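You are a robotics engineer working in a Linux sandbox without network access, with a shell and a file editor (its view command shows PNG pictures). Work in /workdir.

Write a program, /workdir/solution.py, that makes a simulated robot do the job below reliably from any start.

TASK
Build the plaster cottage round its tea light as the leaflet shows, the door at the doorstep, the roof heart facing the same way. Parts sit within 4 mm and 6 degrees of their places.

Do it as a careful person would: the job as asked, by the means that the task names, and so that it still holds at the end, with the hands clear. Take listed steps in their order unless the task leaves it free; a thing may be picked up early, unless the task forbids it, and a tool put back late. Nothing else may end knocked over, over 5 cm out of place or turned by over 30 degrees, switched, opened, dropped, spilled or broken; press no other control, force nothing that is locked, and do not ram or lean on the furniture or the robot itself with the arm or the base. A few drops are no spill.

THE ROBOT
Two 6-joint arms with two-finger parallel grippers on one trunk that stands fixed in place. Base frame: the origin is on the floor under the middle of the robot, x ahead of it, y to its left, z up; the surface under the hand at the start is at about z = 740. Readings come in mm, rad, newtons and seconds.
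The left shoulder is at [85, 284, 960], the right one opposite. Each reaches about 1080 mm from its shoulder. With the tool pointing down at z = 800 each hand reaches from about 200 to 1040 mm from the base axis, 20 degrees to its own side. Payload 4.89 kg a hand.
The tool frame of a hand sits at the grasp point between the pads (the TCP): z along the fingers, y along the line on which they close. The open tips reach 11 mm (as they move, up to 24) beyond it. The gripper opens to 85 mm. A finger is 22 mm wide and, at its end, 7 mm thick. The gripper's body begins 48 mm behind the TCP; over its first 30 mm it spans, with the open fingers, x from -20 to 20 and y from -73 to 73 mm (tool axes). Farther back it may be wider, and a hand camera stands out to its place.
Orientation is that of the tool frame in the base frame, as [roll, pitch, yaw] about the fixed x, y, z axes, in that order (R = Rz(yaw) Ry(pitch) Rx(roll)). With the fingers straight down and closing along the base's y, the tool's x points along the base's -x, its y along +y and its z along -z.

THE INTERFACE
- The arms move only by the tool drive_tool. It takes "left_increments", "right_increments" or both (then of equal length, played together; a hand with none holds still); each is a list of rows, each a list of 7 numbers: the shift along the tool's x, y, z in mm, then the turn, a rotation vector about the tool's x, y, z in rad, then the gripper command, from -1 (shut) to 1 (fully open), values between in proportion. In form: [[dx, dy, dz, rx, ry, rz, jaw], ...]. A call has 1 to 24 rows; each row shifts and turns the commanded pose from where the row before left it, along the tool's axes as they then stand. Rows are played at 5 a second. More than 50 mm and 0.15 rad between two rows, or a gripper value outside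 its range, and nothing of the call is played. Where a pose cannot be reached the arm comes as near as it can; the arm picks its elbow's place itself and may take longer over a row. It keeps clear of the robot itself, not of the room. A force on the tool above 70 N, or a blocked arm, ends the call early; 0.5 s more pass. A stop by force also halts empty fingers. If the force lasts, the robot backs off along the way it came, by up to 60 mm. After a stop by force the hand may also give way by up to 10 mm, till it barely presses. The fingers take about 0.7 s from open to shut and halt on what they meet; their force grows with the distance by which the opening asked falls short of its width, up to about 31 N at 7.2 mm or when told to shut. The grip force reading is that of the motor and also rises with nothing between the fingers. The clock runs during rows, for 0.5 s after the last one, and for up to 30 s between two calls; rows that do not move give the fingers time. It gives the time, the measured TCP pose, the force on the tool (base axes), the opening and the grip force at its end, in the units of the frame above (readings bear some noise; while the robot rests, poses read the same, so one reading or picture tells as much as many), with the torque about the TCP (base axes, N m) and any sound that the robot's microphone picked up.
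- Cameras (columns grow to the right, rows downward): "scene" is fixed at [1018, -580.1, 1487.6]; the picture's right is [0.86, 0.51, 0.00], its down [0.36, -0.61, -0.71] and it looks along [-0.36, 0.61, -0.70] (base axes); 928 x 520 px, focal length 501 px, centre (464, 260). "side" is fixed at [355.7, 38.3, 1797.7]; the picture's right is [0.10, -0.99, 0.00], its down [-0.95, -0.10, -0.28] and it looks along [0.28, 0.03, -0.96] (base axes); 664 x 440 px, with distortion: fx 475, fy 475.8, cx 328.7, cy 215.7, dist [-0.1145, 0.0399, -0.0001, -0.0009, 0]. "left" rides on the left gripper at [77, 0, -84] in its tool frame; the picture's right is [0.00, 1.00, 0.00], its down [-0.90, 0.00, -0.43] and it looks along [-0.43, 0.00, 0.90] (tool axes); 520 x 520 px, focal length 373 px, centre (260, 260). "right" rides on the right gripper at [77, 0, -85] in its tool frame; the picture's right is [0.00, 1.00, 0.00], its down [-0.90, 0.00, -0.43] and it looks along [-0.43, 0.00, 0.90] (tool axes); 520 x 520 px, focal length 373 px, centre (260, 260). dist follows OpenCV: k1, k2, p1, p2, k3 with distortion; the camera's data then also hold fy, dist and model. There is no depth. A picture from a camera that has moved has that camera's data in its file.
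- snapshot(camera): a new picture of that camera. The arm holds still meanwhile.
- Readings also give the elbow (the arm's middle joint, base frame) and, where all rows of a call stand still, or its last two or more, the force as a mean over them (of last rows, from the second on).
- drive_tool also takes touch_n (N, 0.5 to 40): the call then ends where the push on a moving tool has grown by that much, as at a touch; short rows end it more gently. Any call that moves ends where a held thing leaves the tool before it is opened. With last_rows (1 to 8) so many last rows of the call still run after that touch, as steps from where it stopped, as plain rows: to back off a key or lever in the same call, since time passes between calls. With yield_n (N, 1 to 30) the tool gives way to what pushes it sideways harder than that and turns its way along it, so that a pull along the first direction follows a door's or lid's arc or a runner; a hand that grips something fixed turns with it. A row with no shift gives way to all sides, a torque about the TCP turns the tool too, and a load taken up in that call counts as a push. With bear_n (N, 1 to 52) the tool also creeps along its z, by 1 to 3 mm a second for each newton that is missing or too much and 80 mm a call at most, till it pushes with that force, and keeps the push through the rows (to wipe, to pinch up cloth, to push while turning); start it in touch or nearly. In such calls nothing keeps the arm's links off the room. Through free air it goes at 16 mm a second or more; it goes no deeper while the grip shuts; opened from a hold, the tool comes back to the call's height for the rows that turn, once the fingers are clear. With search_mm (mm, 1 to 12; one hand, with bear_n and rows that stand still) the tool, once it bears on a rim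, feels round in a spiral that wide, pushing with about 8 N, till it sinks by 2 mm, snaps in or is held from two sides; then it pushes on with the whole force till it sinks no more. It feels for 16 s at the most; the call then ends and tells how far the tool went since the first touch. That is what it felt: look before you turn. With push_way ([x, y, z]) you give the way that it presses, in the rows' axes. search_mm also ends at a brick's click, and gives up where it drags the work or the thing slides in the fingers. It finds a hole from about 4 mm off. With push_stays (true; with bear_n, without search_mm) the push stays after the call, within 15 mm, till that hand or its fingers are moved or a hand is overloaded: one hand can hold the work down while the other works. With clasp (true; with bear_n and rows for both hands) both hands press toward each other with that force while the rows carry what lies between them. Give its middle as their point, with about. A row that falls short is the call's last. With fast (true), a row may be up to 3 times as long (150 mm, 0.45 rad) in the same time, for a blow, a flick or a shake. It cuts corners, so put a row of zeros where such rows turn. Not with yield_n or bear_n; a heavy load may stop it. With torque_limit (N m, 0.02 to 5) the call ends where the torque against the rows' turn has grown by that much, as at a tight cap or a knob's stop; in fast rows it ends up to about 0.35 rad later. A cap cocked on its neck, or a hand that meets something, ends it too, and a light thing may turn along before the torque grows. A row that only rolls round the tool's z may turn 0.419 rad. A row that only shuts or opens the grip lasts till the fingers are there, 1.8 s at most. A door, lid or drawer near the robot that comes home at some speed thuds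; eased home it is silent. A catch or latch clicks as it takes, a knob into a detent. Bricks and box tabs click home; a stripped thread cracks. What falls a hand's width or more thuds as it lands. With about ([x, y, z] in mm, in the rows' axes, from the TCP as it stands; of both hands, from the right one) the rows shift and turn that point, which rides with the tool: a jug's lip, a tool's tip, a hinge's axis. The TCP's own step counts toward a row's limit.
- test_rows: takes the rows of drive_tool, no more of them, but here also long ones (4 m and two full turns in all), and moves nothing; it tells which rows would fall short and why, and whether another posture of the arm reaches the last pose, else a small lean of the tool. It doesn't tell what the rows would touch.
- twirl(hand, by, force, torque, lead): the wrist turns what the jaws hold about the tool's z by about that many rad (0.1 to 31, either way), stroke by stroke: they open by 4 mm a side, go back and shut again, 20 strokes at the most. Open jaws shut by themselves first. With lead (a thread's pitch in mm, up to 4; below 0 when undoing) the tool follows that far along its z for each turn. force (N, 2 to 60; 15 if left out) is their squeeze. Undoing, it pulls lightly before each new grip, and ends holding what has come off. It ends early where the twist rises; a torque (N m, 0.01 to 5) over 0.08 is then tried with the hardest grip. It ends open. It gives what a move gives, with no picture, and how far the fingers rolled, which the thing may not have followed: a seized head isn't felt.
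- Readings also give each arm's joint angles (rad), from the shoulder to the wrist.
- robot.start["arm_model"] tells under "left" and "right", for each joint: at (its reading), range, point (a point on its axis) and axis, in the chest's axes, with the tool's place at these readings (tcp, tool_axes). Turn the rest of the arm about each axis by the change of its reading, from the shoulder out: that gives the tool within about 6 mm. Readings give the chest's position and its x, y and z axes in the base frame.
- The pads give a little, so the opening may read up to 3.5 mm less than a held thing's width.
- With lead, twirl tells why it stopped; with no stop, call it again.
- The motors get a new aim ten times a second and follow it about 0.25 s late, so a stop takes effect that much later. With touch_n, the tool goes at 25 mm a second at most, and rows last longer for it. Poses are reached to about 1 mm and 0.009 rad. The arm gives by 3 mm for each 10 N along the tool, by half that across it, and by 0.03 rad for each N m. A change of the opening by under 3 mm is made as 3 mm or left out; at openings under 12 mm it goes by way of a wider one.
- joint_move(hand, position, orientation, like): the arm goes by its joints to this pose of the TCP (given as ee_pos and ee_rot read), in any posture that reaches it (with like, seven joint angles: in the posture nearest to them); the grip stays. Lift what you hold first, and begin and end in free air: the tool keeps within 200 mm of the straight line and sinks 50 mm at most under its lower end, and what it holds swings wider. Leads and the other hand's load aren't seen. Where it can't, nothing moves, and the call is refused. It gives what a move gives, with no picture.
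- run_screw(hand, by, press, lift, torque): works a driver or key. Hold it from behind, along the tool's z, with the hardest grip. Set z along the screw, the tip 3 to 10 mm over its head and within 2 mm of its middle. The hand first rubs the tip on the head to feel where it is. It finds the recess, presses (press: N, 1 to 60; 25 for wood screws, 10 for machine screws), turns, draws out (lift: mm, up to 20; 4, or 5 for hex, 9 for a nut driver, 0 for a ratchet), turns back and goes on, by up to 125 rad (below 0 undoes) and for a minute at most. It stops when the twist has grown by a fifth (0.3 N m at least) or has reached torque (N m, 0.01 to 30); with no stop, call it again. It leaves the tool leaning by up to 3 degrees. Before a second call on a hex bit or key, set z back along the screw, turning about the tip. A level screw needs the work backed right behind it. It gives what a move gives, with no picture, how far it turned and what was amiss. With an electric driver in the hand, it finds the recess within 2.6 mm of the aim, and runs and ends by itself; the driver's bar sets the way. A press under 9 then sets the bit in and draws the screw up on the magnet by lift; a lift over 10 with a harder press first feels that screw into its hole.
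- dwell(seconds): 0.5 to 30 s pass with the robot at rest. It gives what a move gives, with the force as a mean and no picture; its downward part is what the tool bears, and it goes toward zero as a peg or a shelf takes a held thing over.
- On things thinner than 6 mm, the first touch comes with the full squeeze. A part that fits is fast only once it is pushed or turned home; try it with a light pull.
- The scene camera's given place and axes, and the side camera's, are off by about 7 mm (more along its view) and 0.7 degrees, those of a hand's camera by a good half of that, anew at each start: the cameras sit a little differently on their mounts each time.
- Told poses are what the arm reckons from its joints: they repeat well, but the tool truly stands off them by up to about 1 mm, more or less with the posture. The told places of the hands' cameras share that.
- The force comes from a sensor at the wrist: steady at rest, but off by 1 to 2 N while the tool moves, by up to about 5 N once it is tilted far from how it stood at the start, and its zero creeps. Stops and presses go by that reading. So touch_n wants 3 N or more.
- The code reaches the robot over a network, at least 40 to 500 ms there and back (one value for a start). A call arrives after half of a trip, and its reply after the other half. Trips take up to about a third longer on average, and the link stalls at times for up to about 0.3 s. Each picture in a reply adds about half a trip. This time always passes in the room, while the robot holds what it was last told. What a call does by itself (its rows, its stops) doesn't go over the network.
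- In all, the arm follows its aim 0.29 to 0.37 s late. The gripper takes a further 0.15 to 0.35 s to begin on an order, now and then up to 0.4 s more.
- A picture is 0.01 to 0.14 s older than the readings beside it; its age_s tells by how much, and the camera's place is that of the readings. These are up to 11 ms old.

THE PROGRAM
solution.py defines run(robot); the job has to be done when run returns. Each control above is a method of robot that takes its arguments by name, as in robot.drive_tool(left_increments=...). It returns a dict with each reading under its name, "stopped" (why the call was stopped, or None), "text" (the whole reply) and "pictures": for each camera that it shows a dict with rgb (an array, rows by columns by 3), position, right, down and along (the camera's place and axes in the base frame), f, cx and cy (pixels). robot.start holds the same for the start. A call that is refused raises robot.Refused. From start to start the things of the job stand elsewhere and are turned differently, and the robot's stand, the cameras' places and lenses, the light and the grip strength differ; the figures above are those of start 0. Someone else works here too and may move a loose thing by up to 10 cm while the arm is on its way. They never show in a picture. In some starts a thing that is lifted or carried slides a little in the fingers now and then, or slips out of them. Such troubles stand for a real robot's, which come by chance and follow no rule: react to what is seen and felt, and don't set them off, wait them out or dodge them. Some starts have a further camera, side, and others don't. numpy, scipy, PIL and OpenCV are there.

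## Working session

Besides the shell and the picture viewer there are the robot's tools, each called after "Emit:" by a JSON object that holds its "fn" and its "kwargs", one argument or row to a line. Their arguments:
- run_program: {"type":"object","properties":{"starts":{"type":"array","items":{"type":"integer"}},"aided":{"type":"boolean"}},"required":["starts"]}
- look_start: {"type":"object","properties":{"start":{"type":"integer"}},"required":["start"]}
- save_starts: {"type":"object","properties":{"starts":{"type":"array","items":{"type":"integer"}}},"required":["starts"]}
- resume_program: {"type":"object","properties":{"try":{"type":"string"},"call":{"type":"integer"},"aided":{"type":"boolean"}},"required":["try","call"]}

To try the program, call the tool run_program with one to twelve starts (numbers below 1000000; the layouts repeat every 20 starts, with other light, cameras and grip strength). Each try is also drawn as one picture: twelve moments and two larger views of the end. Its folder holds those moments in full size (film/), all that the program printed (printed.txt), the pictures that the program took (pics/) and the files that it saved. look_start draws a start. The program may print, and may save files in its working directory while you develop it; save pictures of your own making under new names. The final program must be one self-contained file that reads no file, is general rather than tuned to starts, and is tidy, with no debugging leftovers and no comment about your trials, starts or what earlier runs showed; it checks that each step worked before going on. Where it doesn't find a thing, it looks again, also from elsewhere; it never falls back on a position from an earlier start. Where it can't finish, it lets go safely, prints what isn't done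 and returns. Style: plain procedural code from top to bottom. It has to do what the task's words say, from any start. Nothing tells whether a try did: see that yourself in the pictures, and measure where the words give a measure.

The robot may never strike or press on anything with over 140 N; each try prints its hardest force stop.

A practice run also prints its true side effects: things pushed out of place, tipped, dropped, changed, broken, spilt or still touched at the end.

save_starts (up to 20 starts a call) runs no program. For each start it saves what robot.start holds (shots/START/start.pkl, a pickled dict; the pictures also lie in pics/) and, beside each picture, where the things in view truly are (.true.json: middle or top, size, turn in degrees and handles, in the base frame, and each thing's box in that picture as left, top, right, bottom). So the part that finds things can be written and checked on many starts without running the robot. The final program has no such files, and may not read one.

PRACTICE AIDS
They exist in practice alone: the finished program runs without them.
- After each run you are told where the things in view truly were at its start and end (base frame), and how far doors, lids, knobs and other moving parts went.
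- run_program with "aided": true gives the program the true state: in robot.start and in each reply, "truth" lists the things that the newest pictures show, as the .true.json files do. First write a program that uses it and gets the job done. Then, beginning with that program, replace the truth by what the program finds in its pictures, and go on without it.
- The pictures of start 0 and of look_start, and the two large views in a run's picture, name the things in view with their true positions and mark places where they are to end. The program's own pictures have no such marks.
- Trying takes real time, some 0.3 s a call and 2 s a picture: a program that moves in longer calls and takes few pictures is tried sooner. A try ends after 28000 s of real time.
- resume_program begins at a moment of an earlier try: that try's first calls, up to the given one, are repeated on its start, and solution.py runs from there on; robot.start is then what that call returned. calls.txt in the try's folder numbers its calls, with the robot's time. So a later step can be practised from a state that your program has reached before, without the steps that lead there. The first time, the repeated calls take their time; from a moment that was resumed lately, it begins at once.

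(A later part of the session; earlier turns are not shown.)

Emit:
{"fn": "run_program", "kwargs": {
  "starts": [7],
  "aided": true
}}

```text
start 7: the program ran to its end; ended at 338 s after 255 calls; force stops 0; side effects: none; picture: runs/003_start7/film.png
truly, at the start (base frame, mm): cottage base middle [542.0, 93.0, 752.0], turned -90.0 degrees; battery tea light middle [896.0, -160.0, 759.0], turned -161.0 degrees; cottage heart wall middle [636.0, 389.0, 810.0], turned -80.0 degrees; cottage door wall middle [658.0, 259.0, 810.0], turned -80.0 degrees; cottage side wall middle [567.0, 377.0, 780.0], turned -80.0 degrees; cottage side wall middle [589.0, 247.0, 780.0], turned -80.0 degrees; cottage roof slab middle [526.0, -85.0, 754.0], turned 8.0 degrees; cottage roof slab middle [711.0, -49.0, 754.0], turned -8.0 degrees; cottage ridge beam middle [664.0, -213.0, 746.0], turned -101.0 degrees; cottage chimney middle [668.0, 101.0, 756.0], turned 178.0 degrees; cottage roof heart middle [721.0, -146.0, 764.0], turned -22.0 degrees; wall rack middle [612.0, 318.0, 749.0], turned -80.0 degrees; cottage leaflet middle [927.0, 132.0, 873.0], turned -88.0 degrees; pink mould half middle [569.0, -367.0, 750.0], turned -87.0 degrees; blue mould half middle [669.0, -367.0, 749.0], turned -87.0 degrees
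truly, at the end (base frame, mm): cottage base middle [542.0, 93.0, 752.0], turned -90.0 degrees; battery tea light middle [896.0, -160.0, 759.0], turned -161.0 degrees; cottage heart wall middle [636.0, 389.0, 810.0], turned -80.0 degrees; cottage door wall middle [658.0, 259.0, 810.0], turned -80.0 degrees; cottage side wall middle [567.0, 377.0, 780.0], turned -80.0 degrees; cottage side wall middle [589.0, 247.0, 780.0], turned -80.0 degrees; cottage roof slab middle [526.0, -85.0, 754.0], turned 8.0 degrees; cottage roof slab middle [711.0, -49.0, 754.0], turned -8.0 degrees; cottage ridge beam middle [664.0, -213.0, 746.0], turned -101.0 degrees; cottage chimney middle [668.0, 101.0, 756.0], turned 178.0 degrees; cottage roof heart middle [721.0, -146.0, 764.0], turned -22.0 degrees; pink mould half middle [569.0, -367.0, 750.0], turned -87.0 degrees; blue mould half middle [669.0, -367.0, 749.0], turned -87.0 degrees; wall rack middle [612.0, 318.0, 749.0], turned -80.0 degrees; clamp base middle [594.0, -573.0, 774.0], turned -90.0 degrees; clamp bar middle [724.0, -573.0, 756.0], turned -90.0 degrees
4 -146.    914.02] err [ 0.76  0.   -0.42] [-0.21  0.   -0.32] F [0.2, 0.9, -0.8] w 85.2 t 239.2 []
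move right [ 702.82 -127.82  856.85] err [-0.12  0.52 -0.15] [ 0.09 -0.04 -0.17] F [-0.1, 0.6, 0.4] w 85.2 t 243.0 []
move right [ 702.7 -127.4  956.6] err [-0.3  0.1  0.7] [ 0.02 -0.23  0.21] F [-0.1, 1.0, -0.8] w 85.2 t 247.0 []
move right [700.19 101.   846.8 ] err [-0.29 -0.3  -0.3 ] [-0.08 -0.19 -0.28] F [1.1, 0.5, -0.4] w 85.2 t 249.5 []
move right [658.8 101.  851.9] err [ 1.3 -0.3  0.7] [0.32 0.17 0.09] F [0.2, 0.9, -0.3] w 85.2 t 252.9 []
move right [612.08 101.   834.45] err [-0.88 -0.1   0.15] [-0.23  0.21  0.19] F [-1.5, 1.0, -0.2] w 85.2 t 256.3 []
move right [649.82  82.82 848.85] err [-0.32 -0.52 -0.05] [ 0.12 -0.16 -0.22] F [-0.5, 1.3, -1.1] w 85.2 t 260.3 []
move right [668.   91.8 851.9] err [ 0.3  0.6 -0.1] [-0.12  0.21  0.39] F [0.2, 0.9, -0.6] w 85.2 t 264.0 []
move right [668.    52.13 839.03] err [-0.1  -0.03  0.87] [ 0.1  -0.29 -0.03] F [-1.1, 0.9, -1.1] w 85.2 t 267.5 []
move right [632.94 101.   906.02] err [ 0.06 -0.1  -0.72] [-0.38  0.11 -0.09] F [0.0, 0.5, -1.1] w 85.2 t 272.5 []
move right [ 633.2  100.6 1005.6] err [-0.3  0.1 -0.4] [ 0.21 -0.11 -0.02] F [-0.1, 0.5, -0.6] w 85.2 t 275.6 []
move right [ 928.19 -160.    849.8 ] err [-108.89   94.2    56.5 ] [ 0.21 -9.42  0.13] F [0.8, 0.2, -0.8] w 85.2 t 278.4 []
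move right [ 886.8 -160.   854.9] err [0.2 0.5 0.4] [-0.03 -0.11  0.09] F [0.1, 1.2, -0.8] w 85.2 t 282.1 []
move right [ 840.08 -160.    837.45] err [ 0.02 -0.4  -0.45] [ 0.08 -0.02 -0.05] F [-2.2, 0.4, 0.3] w 85.2 t 285.6 []
move right [ 877.82 -178.18  851.85] err [-0.32  0.58  0.55] [-0.12  0.17  0.13] F [-1.3, 0.3, -0.3] w 85.2 t 289.6 []
move right [ 896.  -169.2  854.9] err [ 0.6 -0.8  0.1] [ 0.29 -0.32 -0.3 ] F [-0.4, 0.9, -0.4] w 85.2 t 293.4 []
move right [ 896.   -208.87  842.03] err [0.2  0.57 0.07] [-0.19  0.29  0.12] F [-1.7, 0.3, -1.2] w 85.2 t 297.0 []
move right [ 860.94 -160.    909.02] err [-1.04  0.3  -0.62] [-0.09 -0.29  0.09] F [0.0, 0.3, -1.0] w 85.2 t 302.1 []
move right [ 877.82 -141.82  851.85] err [ 0.58  0.02 -0.15] [-0.04 -0.    0.21] F [-0.4, -0.1, 0.3] w 85.2 t 305.9 []
move right [ 600 -250 1000] err [-0.7  0.8 -0.2] [-0.03 -0.17 -0.09] F [-0.2, 0.5, -0.8] w 85.2 t 310.4 []
1 85.2 0.2 311.9
1 85.2 0.1 313.9
0.5 64.3 0.1 316.3
0.5 64.3 0.0 318.9
0 42.4 0.0 321.2
0 42.4 0.1 324.0
-0.5 21.2 0.1 326.3
-0.5 21.2 0.0 328.6
-0.8 8.8 0.0 331.0
-0.8 8.4 0.1 333.4
-1 0.0 34.8 335.7
-1 0.0 34.7 337.9
```

```bash
cd /workdir; ls runs/003_start7; cut -c1-150 runs/003_start7/printed.txt | awk 'NR<60' ; grep -n "stopped" runs/003_start7/printed.txt; cat > dev/mv.py <<'E'
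import sys,pickle
from PIL import Image, ImageDraw
L=pickle.load(open(sys.argv[1],'rb')); cols=int(sys.argv[2]); sc=float(sys.argv[3]); ids=eval(sys.argv[4])
ids=list(ids); w=int(520*sc)
W=Image.new('RGB',(w*cols,w*((len(ids)+cols-1)//cols)))
for k,i in enumerate(ids):
    im=Image.fromarray(L[i]['pic']['rgb']).resize((w,w),Image.LANCZOS)
    ImageDraw.Draw(im).text((3,3),f"{i} {L[i]['tag']}",fill=(255,0,0))
    W.paste(im,((k%cols)*w,(k//cols)*w))
W.save(sys.argv[5] if len(sys.argv)>5 else 'dev/m.png')
E
python3 dev/mv.py runs/003_start7/views.pkl 4 0.95 "range(12)"; python3 dev/mv.py runs/003_start7/views.pkl 4 0.95 "range(12,24)" dev/m2.png
```

```text
calls.txt
film
film.png
pics
printed.txt
solution.py
views.pkl
move right [ 560 -400 1100] err [-0.4 -0.9  0.8] [ 0.09 -0.11  0.09] F [-0.3, -0.1, -0.3] w 85.2 t 2.5 []
move left [489.7  93.  938.1] err [-0.6  0.4 -0.1] [ 0.15 -0.11  0.03] F [0.4, -0.1, 0.0] w 85.2 t 5.4 []
move left [573.91  93.   872.79] err [ 0.59 -1.2  -0.09] [ 0.19  0.04 -0.18] F [-2.4, 1.4, -2.1] w 85.2 t 8.7 []
move left [472.01  93.   866.98] err [-0.21  0.2   0.72] [-0.25 -0.23  0.23] F [2.5, -1.1, 1.2] w 85.2 t 12.5 []
move left [523.3  111.7  883.98] err [ 0.4   0.1  -0.08] [ 0.1   0.23 -0.3 ] F [0.4, -0.4, 0.5] w 85.2 t 16.5 []
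move left [542.   119.44 883.98] err [-0.8   0.46  0.22] [0.06 0.21 0.41] F [-0.4, 0.0, 0.3] w 85.2 t 20.4 []
move left [542.    61.09 872.79] err [ 0.   -0.39  0.11] [-0.08 -0.29 -0.24] F [0.2, -0.3, -2.1] w 85.2 t 23.7 []
move left [560.7  111.7  883.98] err [ 0.   -0.2  -0.28] [ 0.15 -0.1   0.09] F [0.2, -0.1, -0.3] w 85.2 t 27.7 []
move left [482.73 152.27 926.19] err [ 0.37  0.23 -0.19] [-0.24  0.2  -0.24] F [1.2, -0.1, 1.5] w 85.2 t 32.9 []
move left [505.02  56.02 938.1 ] err [-0.12  0.38  0.  ] [ 0.35 -0.22 -0.1 ] F [-0.1, -0.1, -0.2] w 85.2 t 37.9 []
move left [542.    66.56 883.98] err [-0.6  -0.36  0.02] [-0.23  0.21  0.1 ] F [-0.1, -0.1, 0.3] w 85.2 t 41.6 []
move left [489.7  93.  938.1] err [-0.3  0.3 -0.1] [-0.21 -0.11  0.21] F [0.4, -0.7, -0.7] w 85.2 t 46.7 []
move left [ 600  320 1050] err [-0.1 -0.1 -0.2] [ 0.21  0.11 -0.09] F [0.1, -0.5, -0.1] w 85.2 t 50.8 []
move left [636.21 255.16 947.96] err [ 0.69 -1.16  0.64] [-0.03 -0.01 -0.05] F [0.5, 0.2, -0.3] w 85.2 t 52.6 []
move left [587.07 246.49 927.09] err [-0.07  0.51  0.71] [-0.24 -0.02  0.01] F [3.1, -0.9, 1.2] w 85.2 t 56.0 []
move left [554.51 240.75 909.11] err [-0.11 -0.35  0.09] [0.35 0.18 0.03] F [3.7, -1.4, 1.4] w 85.2 t 59.0 []
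move left [606.52 295.05 932.98] err [-1.02  0.15  0.12] [-0.2  -0.14  0.04] F [1.4, -0.6, 1.9] w 85.2 t 63.0 []
move left [654.16 280.79 947.96] err [ 0.54 -0.49 -0.76] [ 0.11  0.05 -0.02] F [0.0, -0.7, 0.0] w 85.2 t 67.1 []
move left [663.54 227.58 945.79] err [0.06 0.22 0.51] [ 0.13 -0.17 -0.05] F [-0.8, 0.6, -2.4] w 85.2 t 70.5 []
move left [689.42 264.54 945.79] err [-0.52  0.76 -0.19] [-0.2   0.06 -0.02] F [-2.9, 1.4, -1.3] w 85.2 t 75.6 []
move left [621.95 207.52 932.98] err [-1.05 -0.62  0.42] [ 0.05  0.07 -0.05] F [2.0, -0.7, -0.9] w 85.2 t 80.1 []
move left [ 606.49  249.92 1011.1 ] err [ 0.11 -0.22 -0.3 ] [0.07 0.13 0.18] F [0.4, 0.4, -0.8] w 85.2 t 84.1 []
move left [614.21 385.16 947.96] err [ 0.39  0.54 -0.06] [-0.01  0.23 -0.17] F [0.5, 0.3, -0.6] w 85.2 t 87.5 []
move left [565.07 376.49 927.09] err [0.03 0.41 0.41] [ 0.14 -0.31 -0.13] F [2.4, -0.8, 1.4] w 85.2 t 91.0 []
move left [532.51 370.75 909.11] err [-0.01 -0.35 -0.01] [0.02 0.01 0.14] F [3.9, -1.3, 2.0] w 85.2 t 94.0 []
move left [584.52 425.05 932.98] err [-0.22  0.15  0.22] [ 0.03 -0.02  0.2 ] F [1.7, -0.6, 1.6] w 85.2 t 98.0 []
move left [632.16 410.79 947.96] err [-0.16  0.01 -0.26] [-0.32  0.15 -0.31] F [0.2, 0.1, -0.4] w 85.2 t 102.0 []
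move left [641.54 357.58 945.79] err [ 0.26 -0.48  0.01] [ 0.11 -0.06  0.06] F [0.0, -0.5, -2.8] w 85.2 t 105.7 []
move left [667.42 394.54 945.79] err [-0.42  0.36 -0.59] [ 0.11 -0.17  0.08] F [-2.6, 1.2, -1.0] w 85.2 t 110.7 []
move left [599.95 337.52 932.98] err [ 0.35 -0.32  0.62] [-0.12  0.04  0.2 ] F [1.3, -0.4, -0.8] w 85.2 t 114.8 []
move left [ 584.49  379.92 1011.1 ] err [ 0.01  0.18 -0.8 ] [-0.18 -0.15 -0.11] F [0.6, -0.2, -0.6] w 85.2 t 118.8 []
move left [523.98 369.42 948.06] err [-0.08  0.58  0.94] [0.26 0.05 0.  ] F [0.7, -0.4, -0.3] w 85.2 t 122.1 []
move left [495.7  364.43 869.76] err [-0.2  -0.13 -0.56] [-0.16 -0.11  0.01] F [3.4, -1.5, 1.7] w 85.2 t 125.8 []
move left [506.39 411.99 894.98] err [0.11 0.11 0.22] [-0.28 -0.1   0.04] F [2.3, -0.8, 1.4] w 85.2 t 129.5 []
move left [545.98 239.42 948.06] err [-0.98 -0.92 -0.76] [ 0.32  0.06 -0.23] F [0.3, -0.1, 0.0] w 85.2 t 133.4 []
move left [517.7  234.43 869.76] err [ 0.5   0.27 -0.36] [ 0.06  0.1  -0.12] F [3.5, -0.8, 1.0] w 85.2 t 136.8 []
move left [528.39 281.99 894.98] err [-0.09 -0.09  0.52] [-0.25 -0.05  0.33] F [2.2, -1.4, 1.9] w 85.2 t 140.6 []
move left [ 600  420 1100] err [ 0.  -0.8  0. ] [-0.02 -0.11  0.03] F [0.1, -0.2, -0.9] w 85.2 t 144.7 []
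move right [ 559.7 -400.2 1200.3] err [ 0.2  0.2 -0.2] [-0.02 -0.11  0.09] F [-0.5, 0.8, -0.3] w 85.2 t 146.2 []
move right [558.19 -85.   844.8 ] err [-0.39  0.9   0.2 ] [-0.19  0.21 -0.12] F [1.5, 0.2, -0.5] w 85.2 t 149.7 []
move right [516.8 -85.  849.9] err [-0.2  0.1  0.6] [ 0.38 -0.11 -0.09] F [-0.2, 1.1, -0.6] w 85.2 t 153.2 []
move right [470.08 -85.   832.45] err [ 0.62  0.   -0.05] [-0.28  0.21  0.05] F [-1.2, 1.6, -0.4] w 85.2 t 156.7 []
move right [ 507.82 -103.18  846.85] err [-0.12  0.38  0.15] [-0.08 -0.2   0.26] F [-1.2, 0.8, -0.9] w 85.2 t 160.7 []
move right [526.  -94.2 849.9] err [ 0.   0.1 -0.2] [0.29 0.09 0.05] F [-0.2, 0.4, -0.6] w 85.2 t 164.5 []
move right [ 526.   -133.87  837.03] err [ 0.7  -0.23  0.67] [-0.31 -0.02 -0.02] F [-1.2, 0.6, -1.2] w 85.2 t 168.0 []
move right [490.94 -85.   904.02] err [-0.84  0.2  -0.02] [-0.03  0.11  0.15] F [-0.2, 0.3, -1.4] w 85.2 t 173.1 []
move right [507.82 -66.82 846.85] err [ 0.28 -0.28 -0.65] [ 0.21  0.08 -0.11] F [0.2, 0.5, 0.1] w 85.2 t 176.9 []
move right [508.  -67.1 946.3] err [0.1 0.4 0.3] [ 0.03 -0.29 -0.32] F [0.2, 0.6, -0.5] w 85.2 t 180.8 []
move right [ 696.19 -213.    836.8 ] err [0.21 0.3  0.3 ] [-0.08  0.27  0.07] F [1.1, 0.1, -0.4] w 85.2 t 183.2 []
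move right [ 654.8 -213.   841.9] err [ 0.5 -0.2  0.5] [ 0.09  0.11 -0.03] F [0.6, 0.3, -0.6] w 85.2 t 186.6 []
move right [ 608.08 -213.    824.45] err [ 0.72 -0.6  -0.25] [-0.28 -0.02 -0.07] F [-1.5, 1.0, -0.1] w 85.2 t 190.0 []
move right [ 645.82 -231.18  838.85] err [-0.82  0.18  0.35] [ 0.16 -0.28  0.45] F [-0.9, 0.6, -1.1] w 85.2 t 194.0 []
move right [ 664.  -222.2  841.9] err [-0.2 -0.5  0. ] [ 0.    0.03 -0.13] F [0.1, 0.6, 0.1] w 85.2 t 197.8 []
move right [ 664.   -261.87  829.03] err [0.9  0.67 0.77] [-0.19 -0.03 -0.03] F [-1.4, 1.2, -1.1] w 85.2 t 201.3 []
move right [ 628.94 -213.    896.02] err [ 0.06  0.   -0.32] [-0.02  0.   -0.02] F [0.2, 0.4, -1.3] w 85.2 t 206.3 []
move right [ 645.82 -194.82  838.85] err [-0.22  0.42  0.25] [ 0.08  0.21 -0.31] F [-0.2, 0.9, -0.2] w 85.2 t 210.1 []
move right [ 645.4 -194.4  938.9] err [ 0.5 -0.2  0.6] [-0.09 -0.11  0.09] F [-0.1, 0.4, -0.6] w 85.2 t 213.9 []
move right [ 753.19 -146.    854.8 ] err [-0.19 -0.1  -0.3 ] [ 0.19 -0.02  0.23] F [1.2, 0.0, -0.9] w 85.2 t 215.7 []
move right [ 711.8 -146.   859.9] err [-0.4  0.5 -0.3] [-0.03 -0.    0.09] F [0.2, 0.7, -0.6] w 85.2 t 219.1 []
```

View /workdir/dev/m.png

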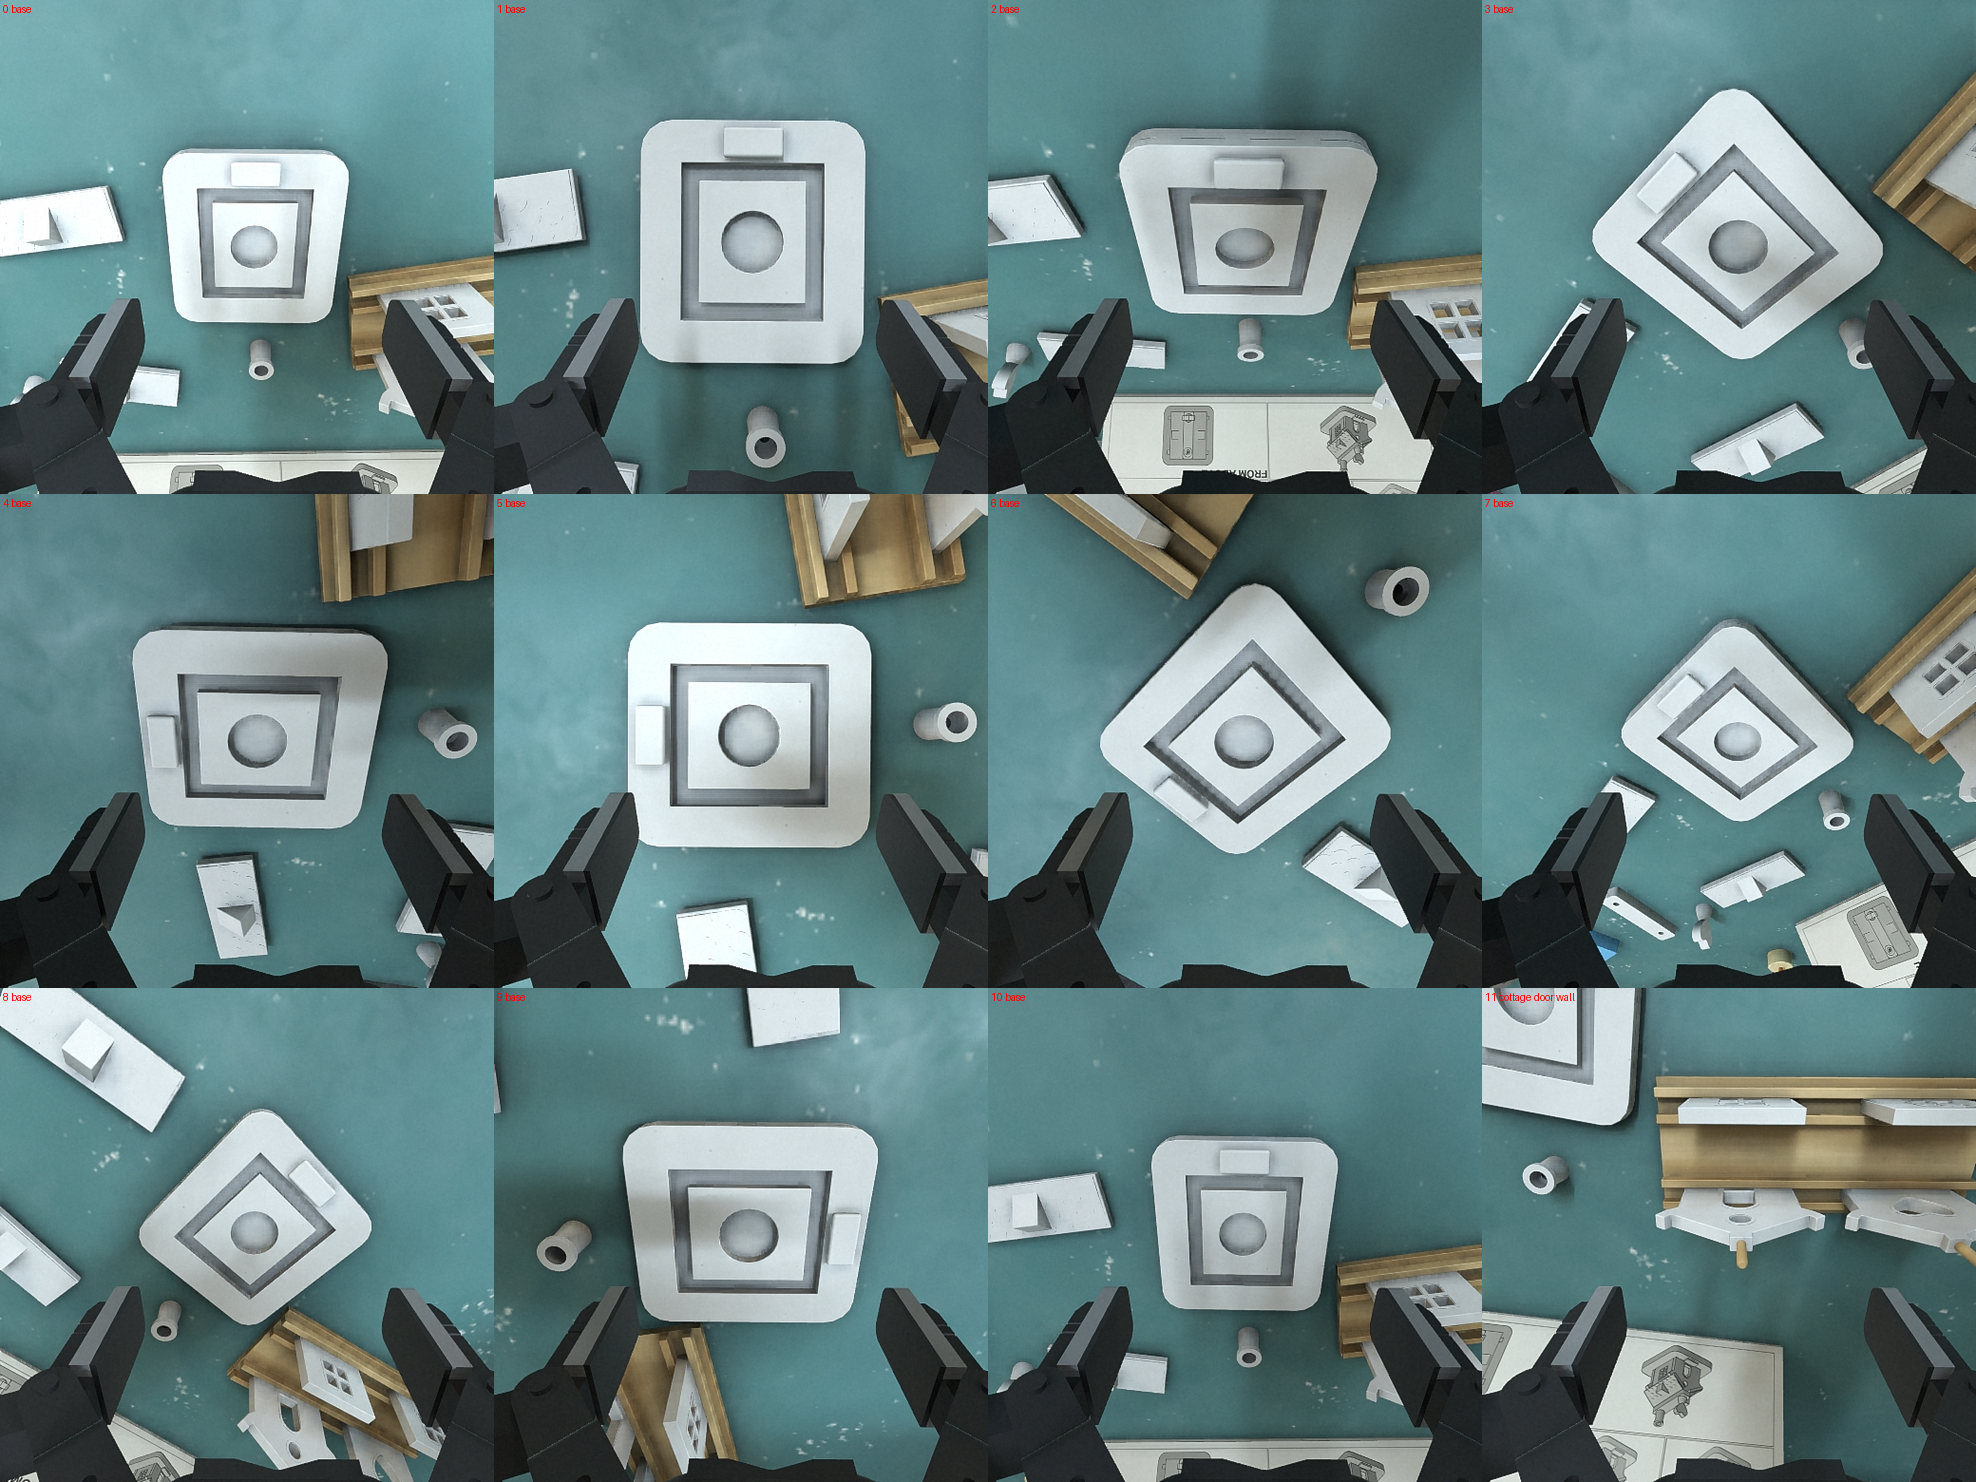

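View /workdir/dev/m2.png

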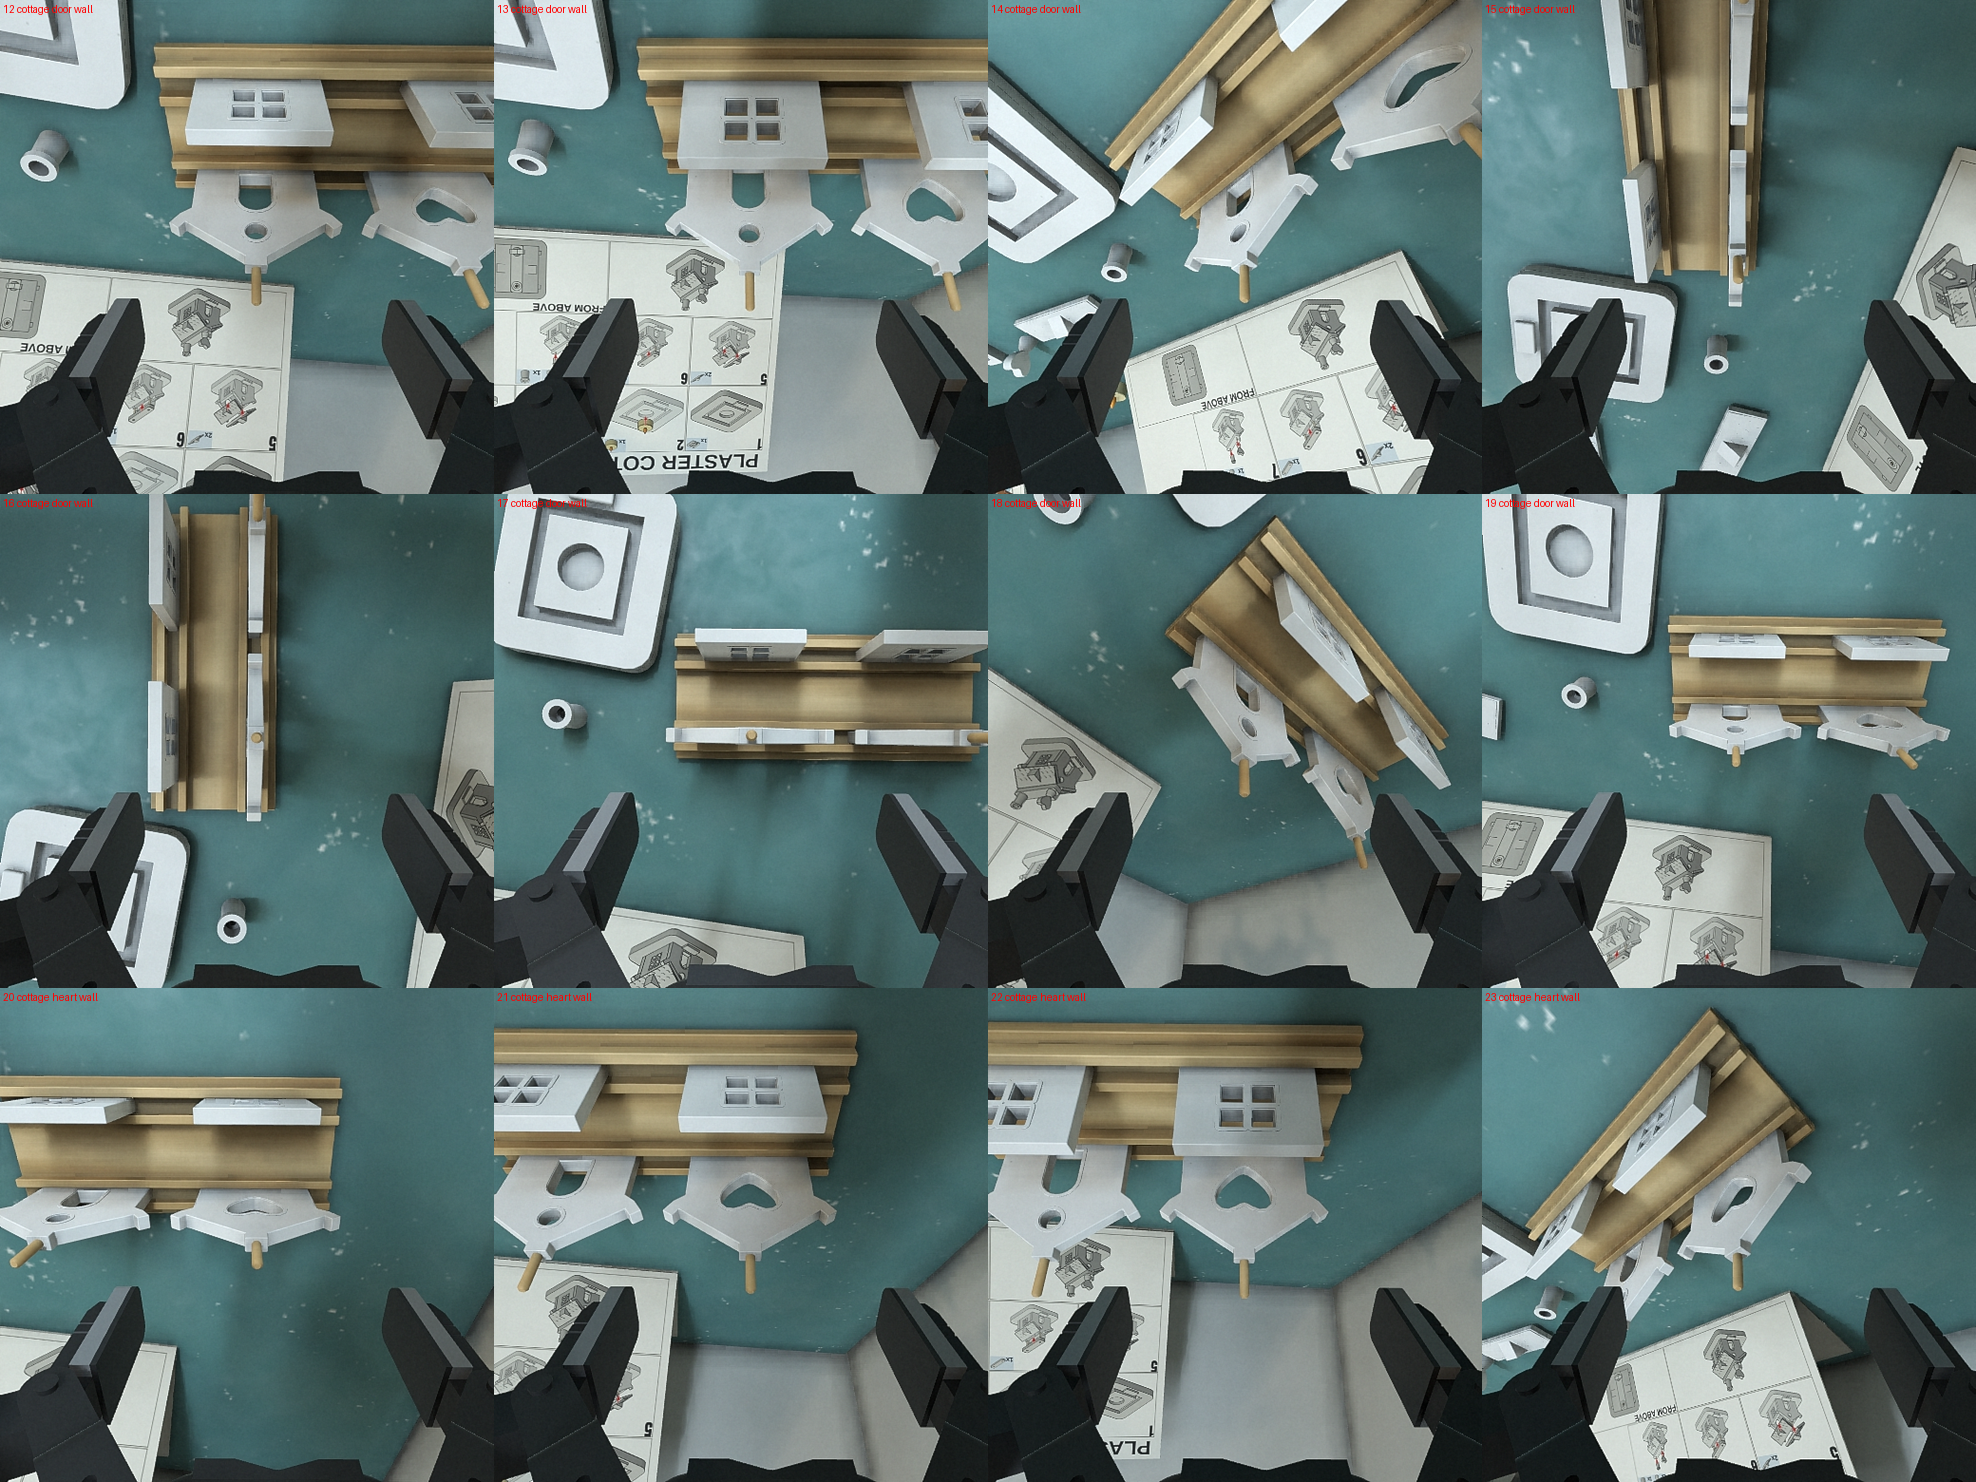

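```bash
cd /workdir; cat > dev/mvc.py <<'E'
import sys,pickle
from PIL import Image, ImageDraw
L=pickle.load(open(sys.argv[1],'rb')); cols=int(sys.argv[2]); half=int(sys.argv[3]); ids=list(eval(sys.argv[4]))
w=1960//cols
W=Image.new('RGB',(w*cols,w*((len(ids)+cols-1)//cols)))
for k,i in enumerate(ids):
    im=Image.fromarray(L[i]['pic']['rgb']).crop((260-half,260-half,260+half,260+half)).resize((w,w),Image.LANCZOS)
    ImageDraw.Draw(im).text((3,3),f"{i} {L[i]['tag']}",fill=(255,0,0))
    W.paste(im,((k%cols)*w,(k//cols)*w))
W.save(sys.argv[5] if len(sys.argv)>5 else 'dev/m.png')
E
python3 dev/mvc.py runs/003_start7/views.pkl 4 135 "range(35,51)"; python3 dev/mvc.py runs/003_start7/views.pkl 6 65 "range(51,74)" dev/m2.png
```

```text
(no output)
```

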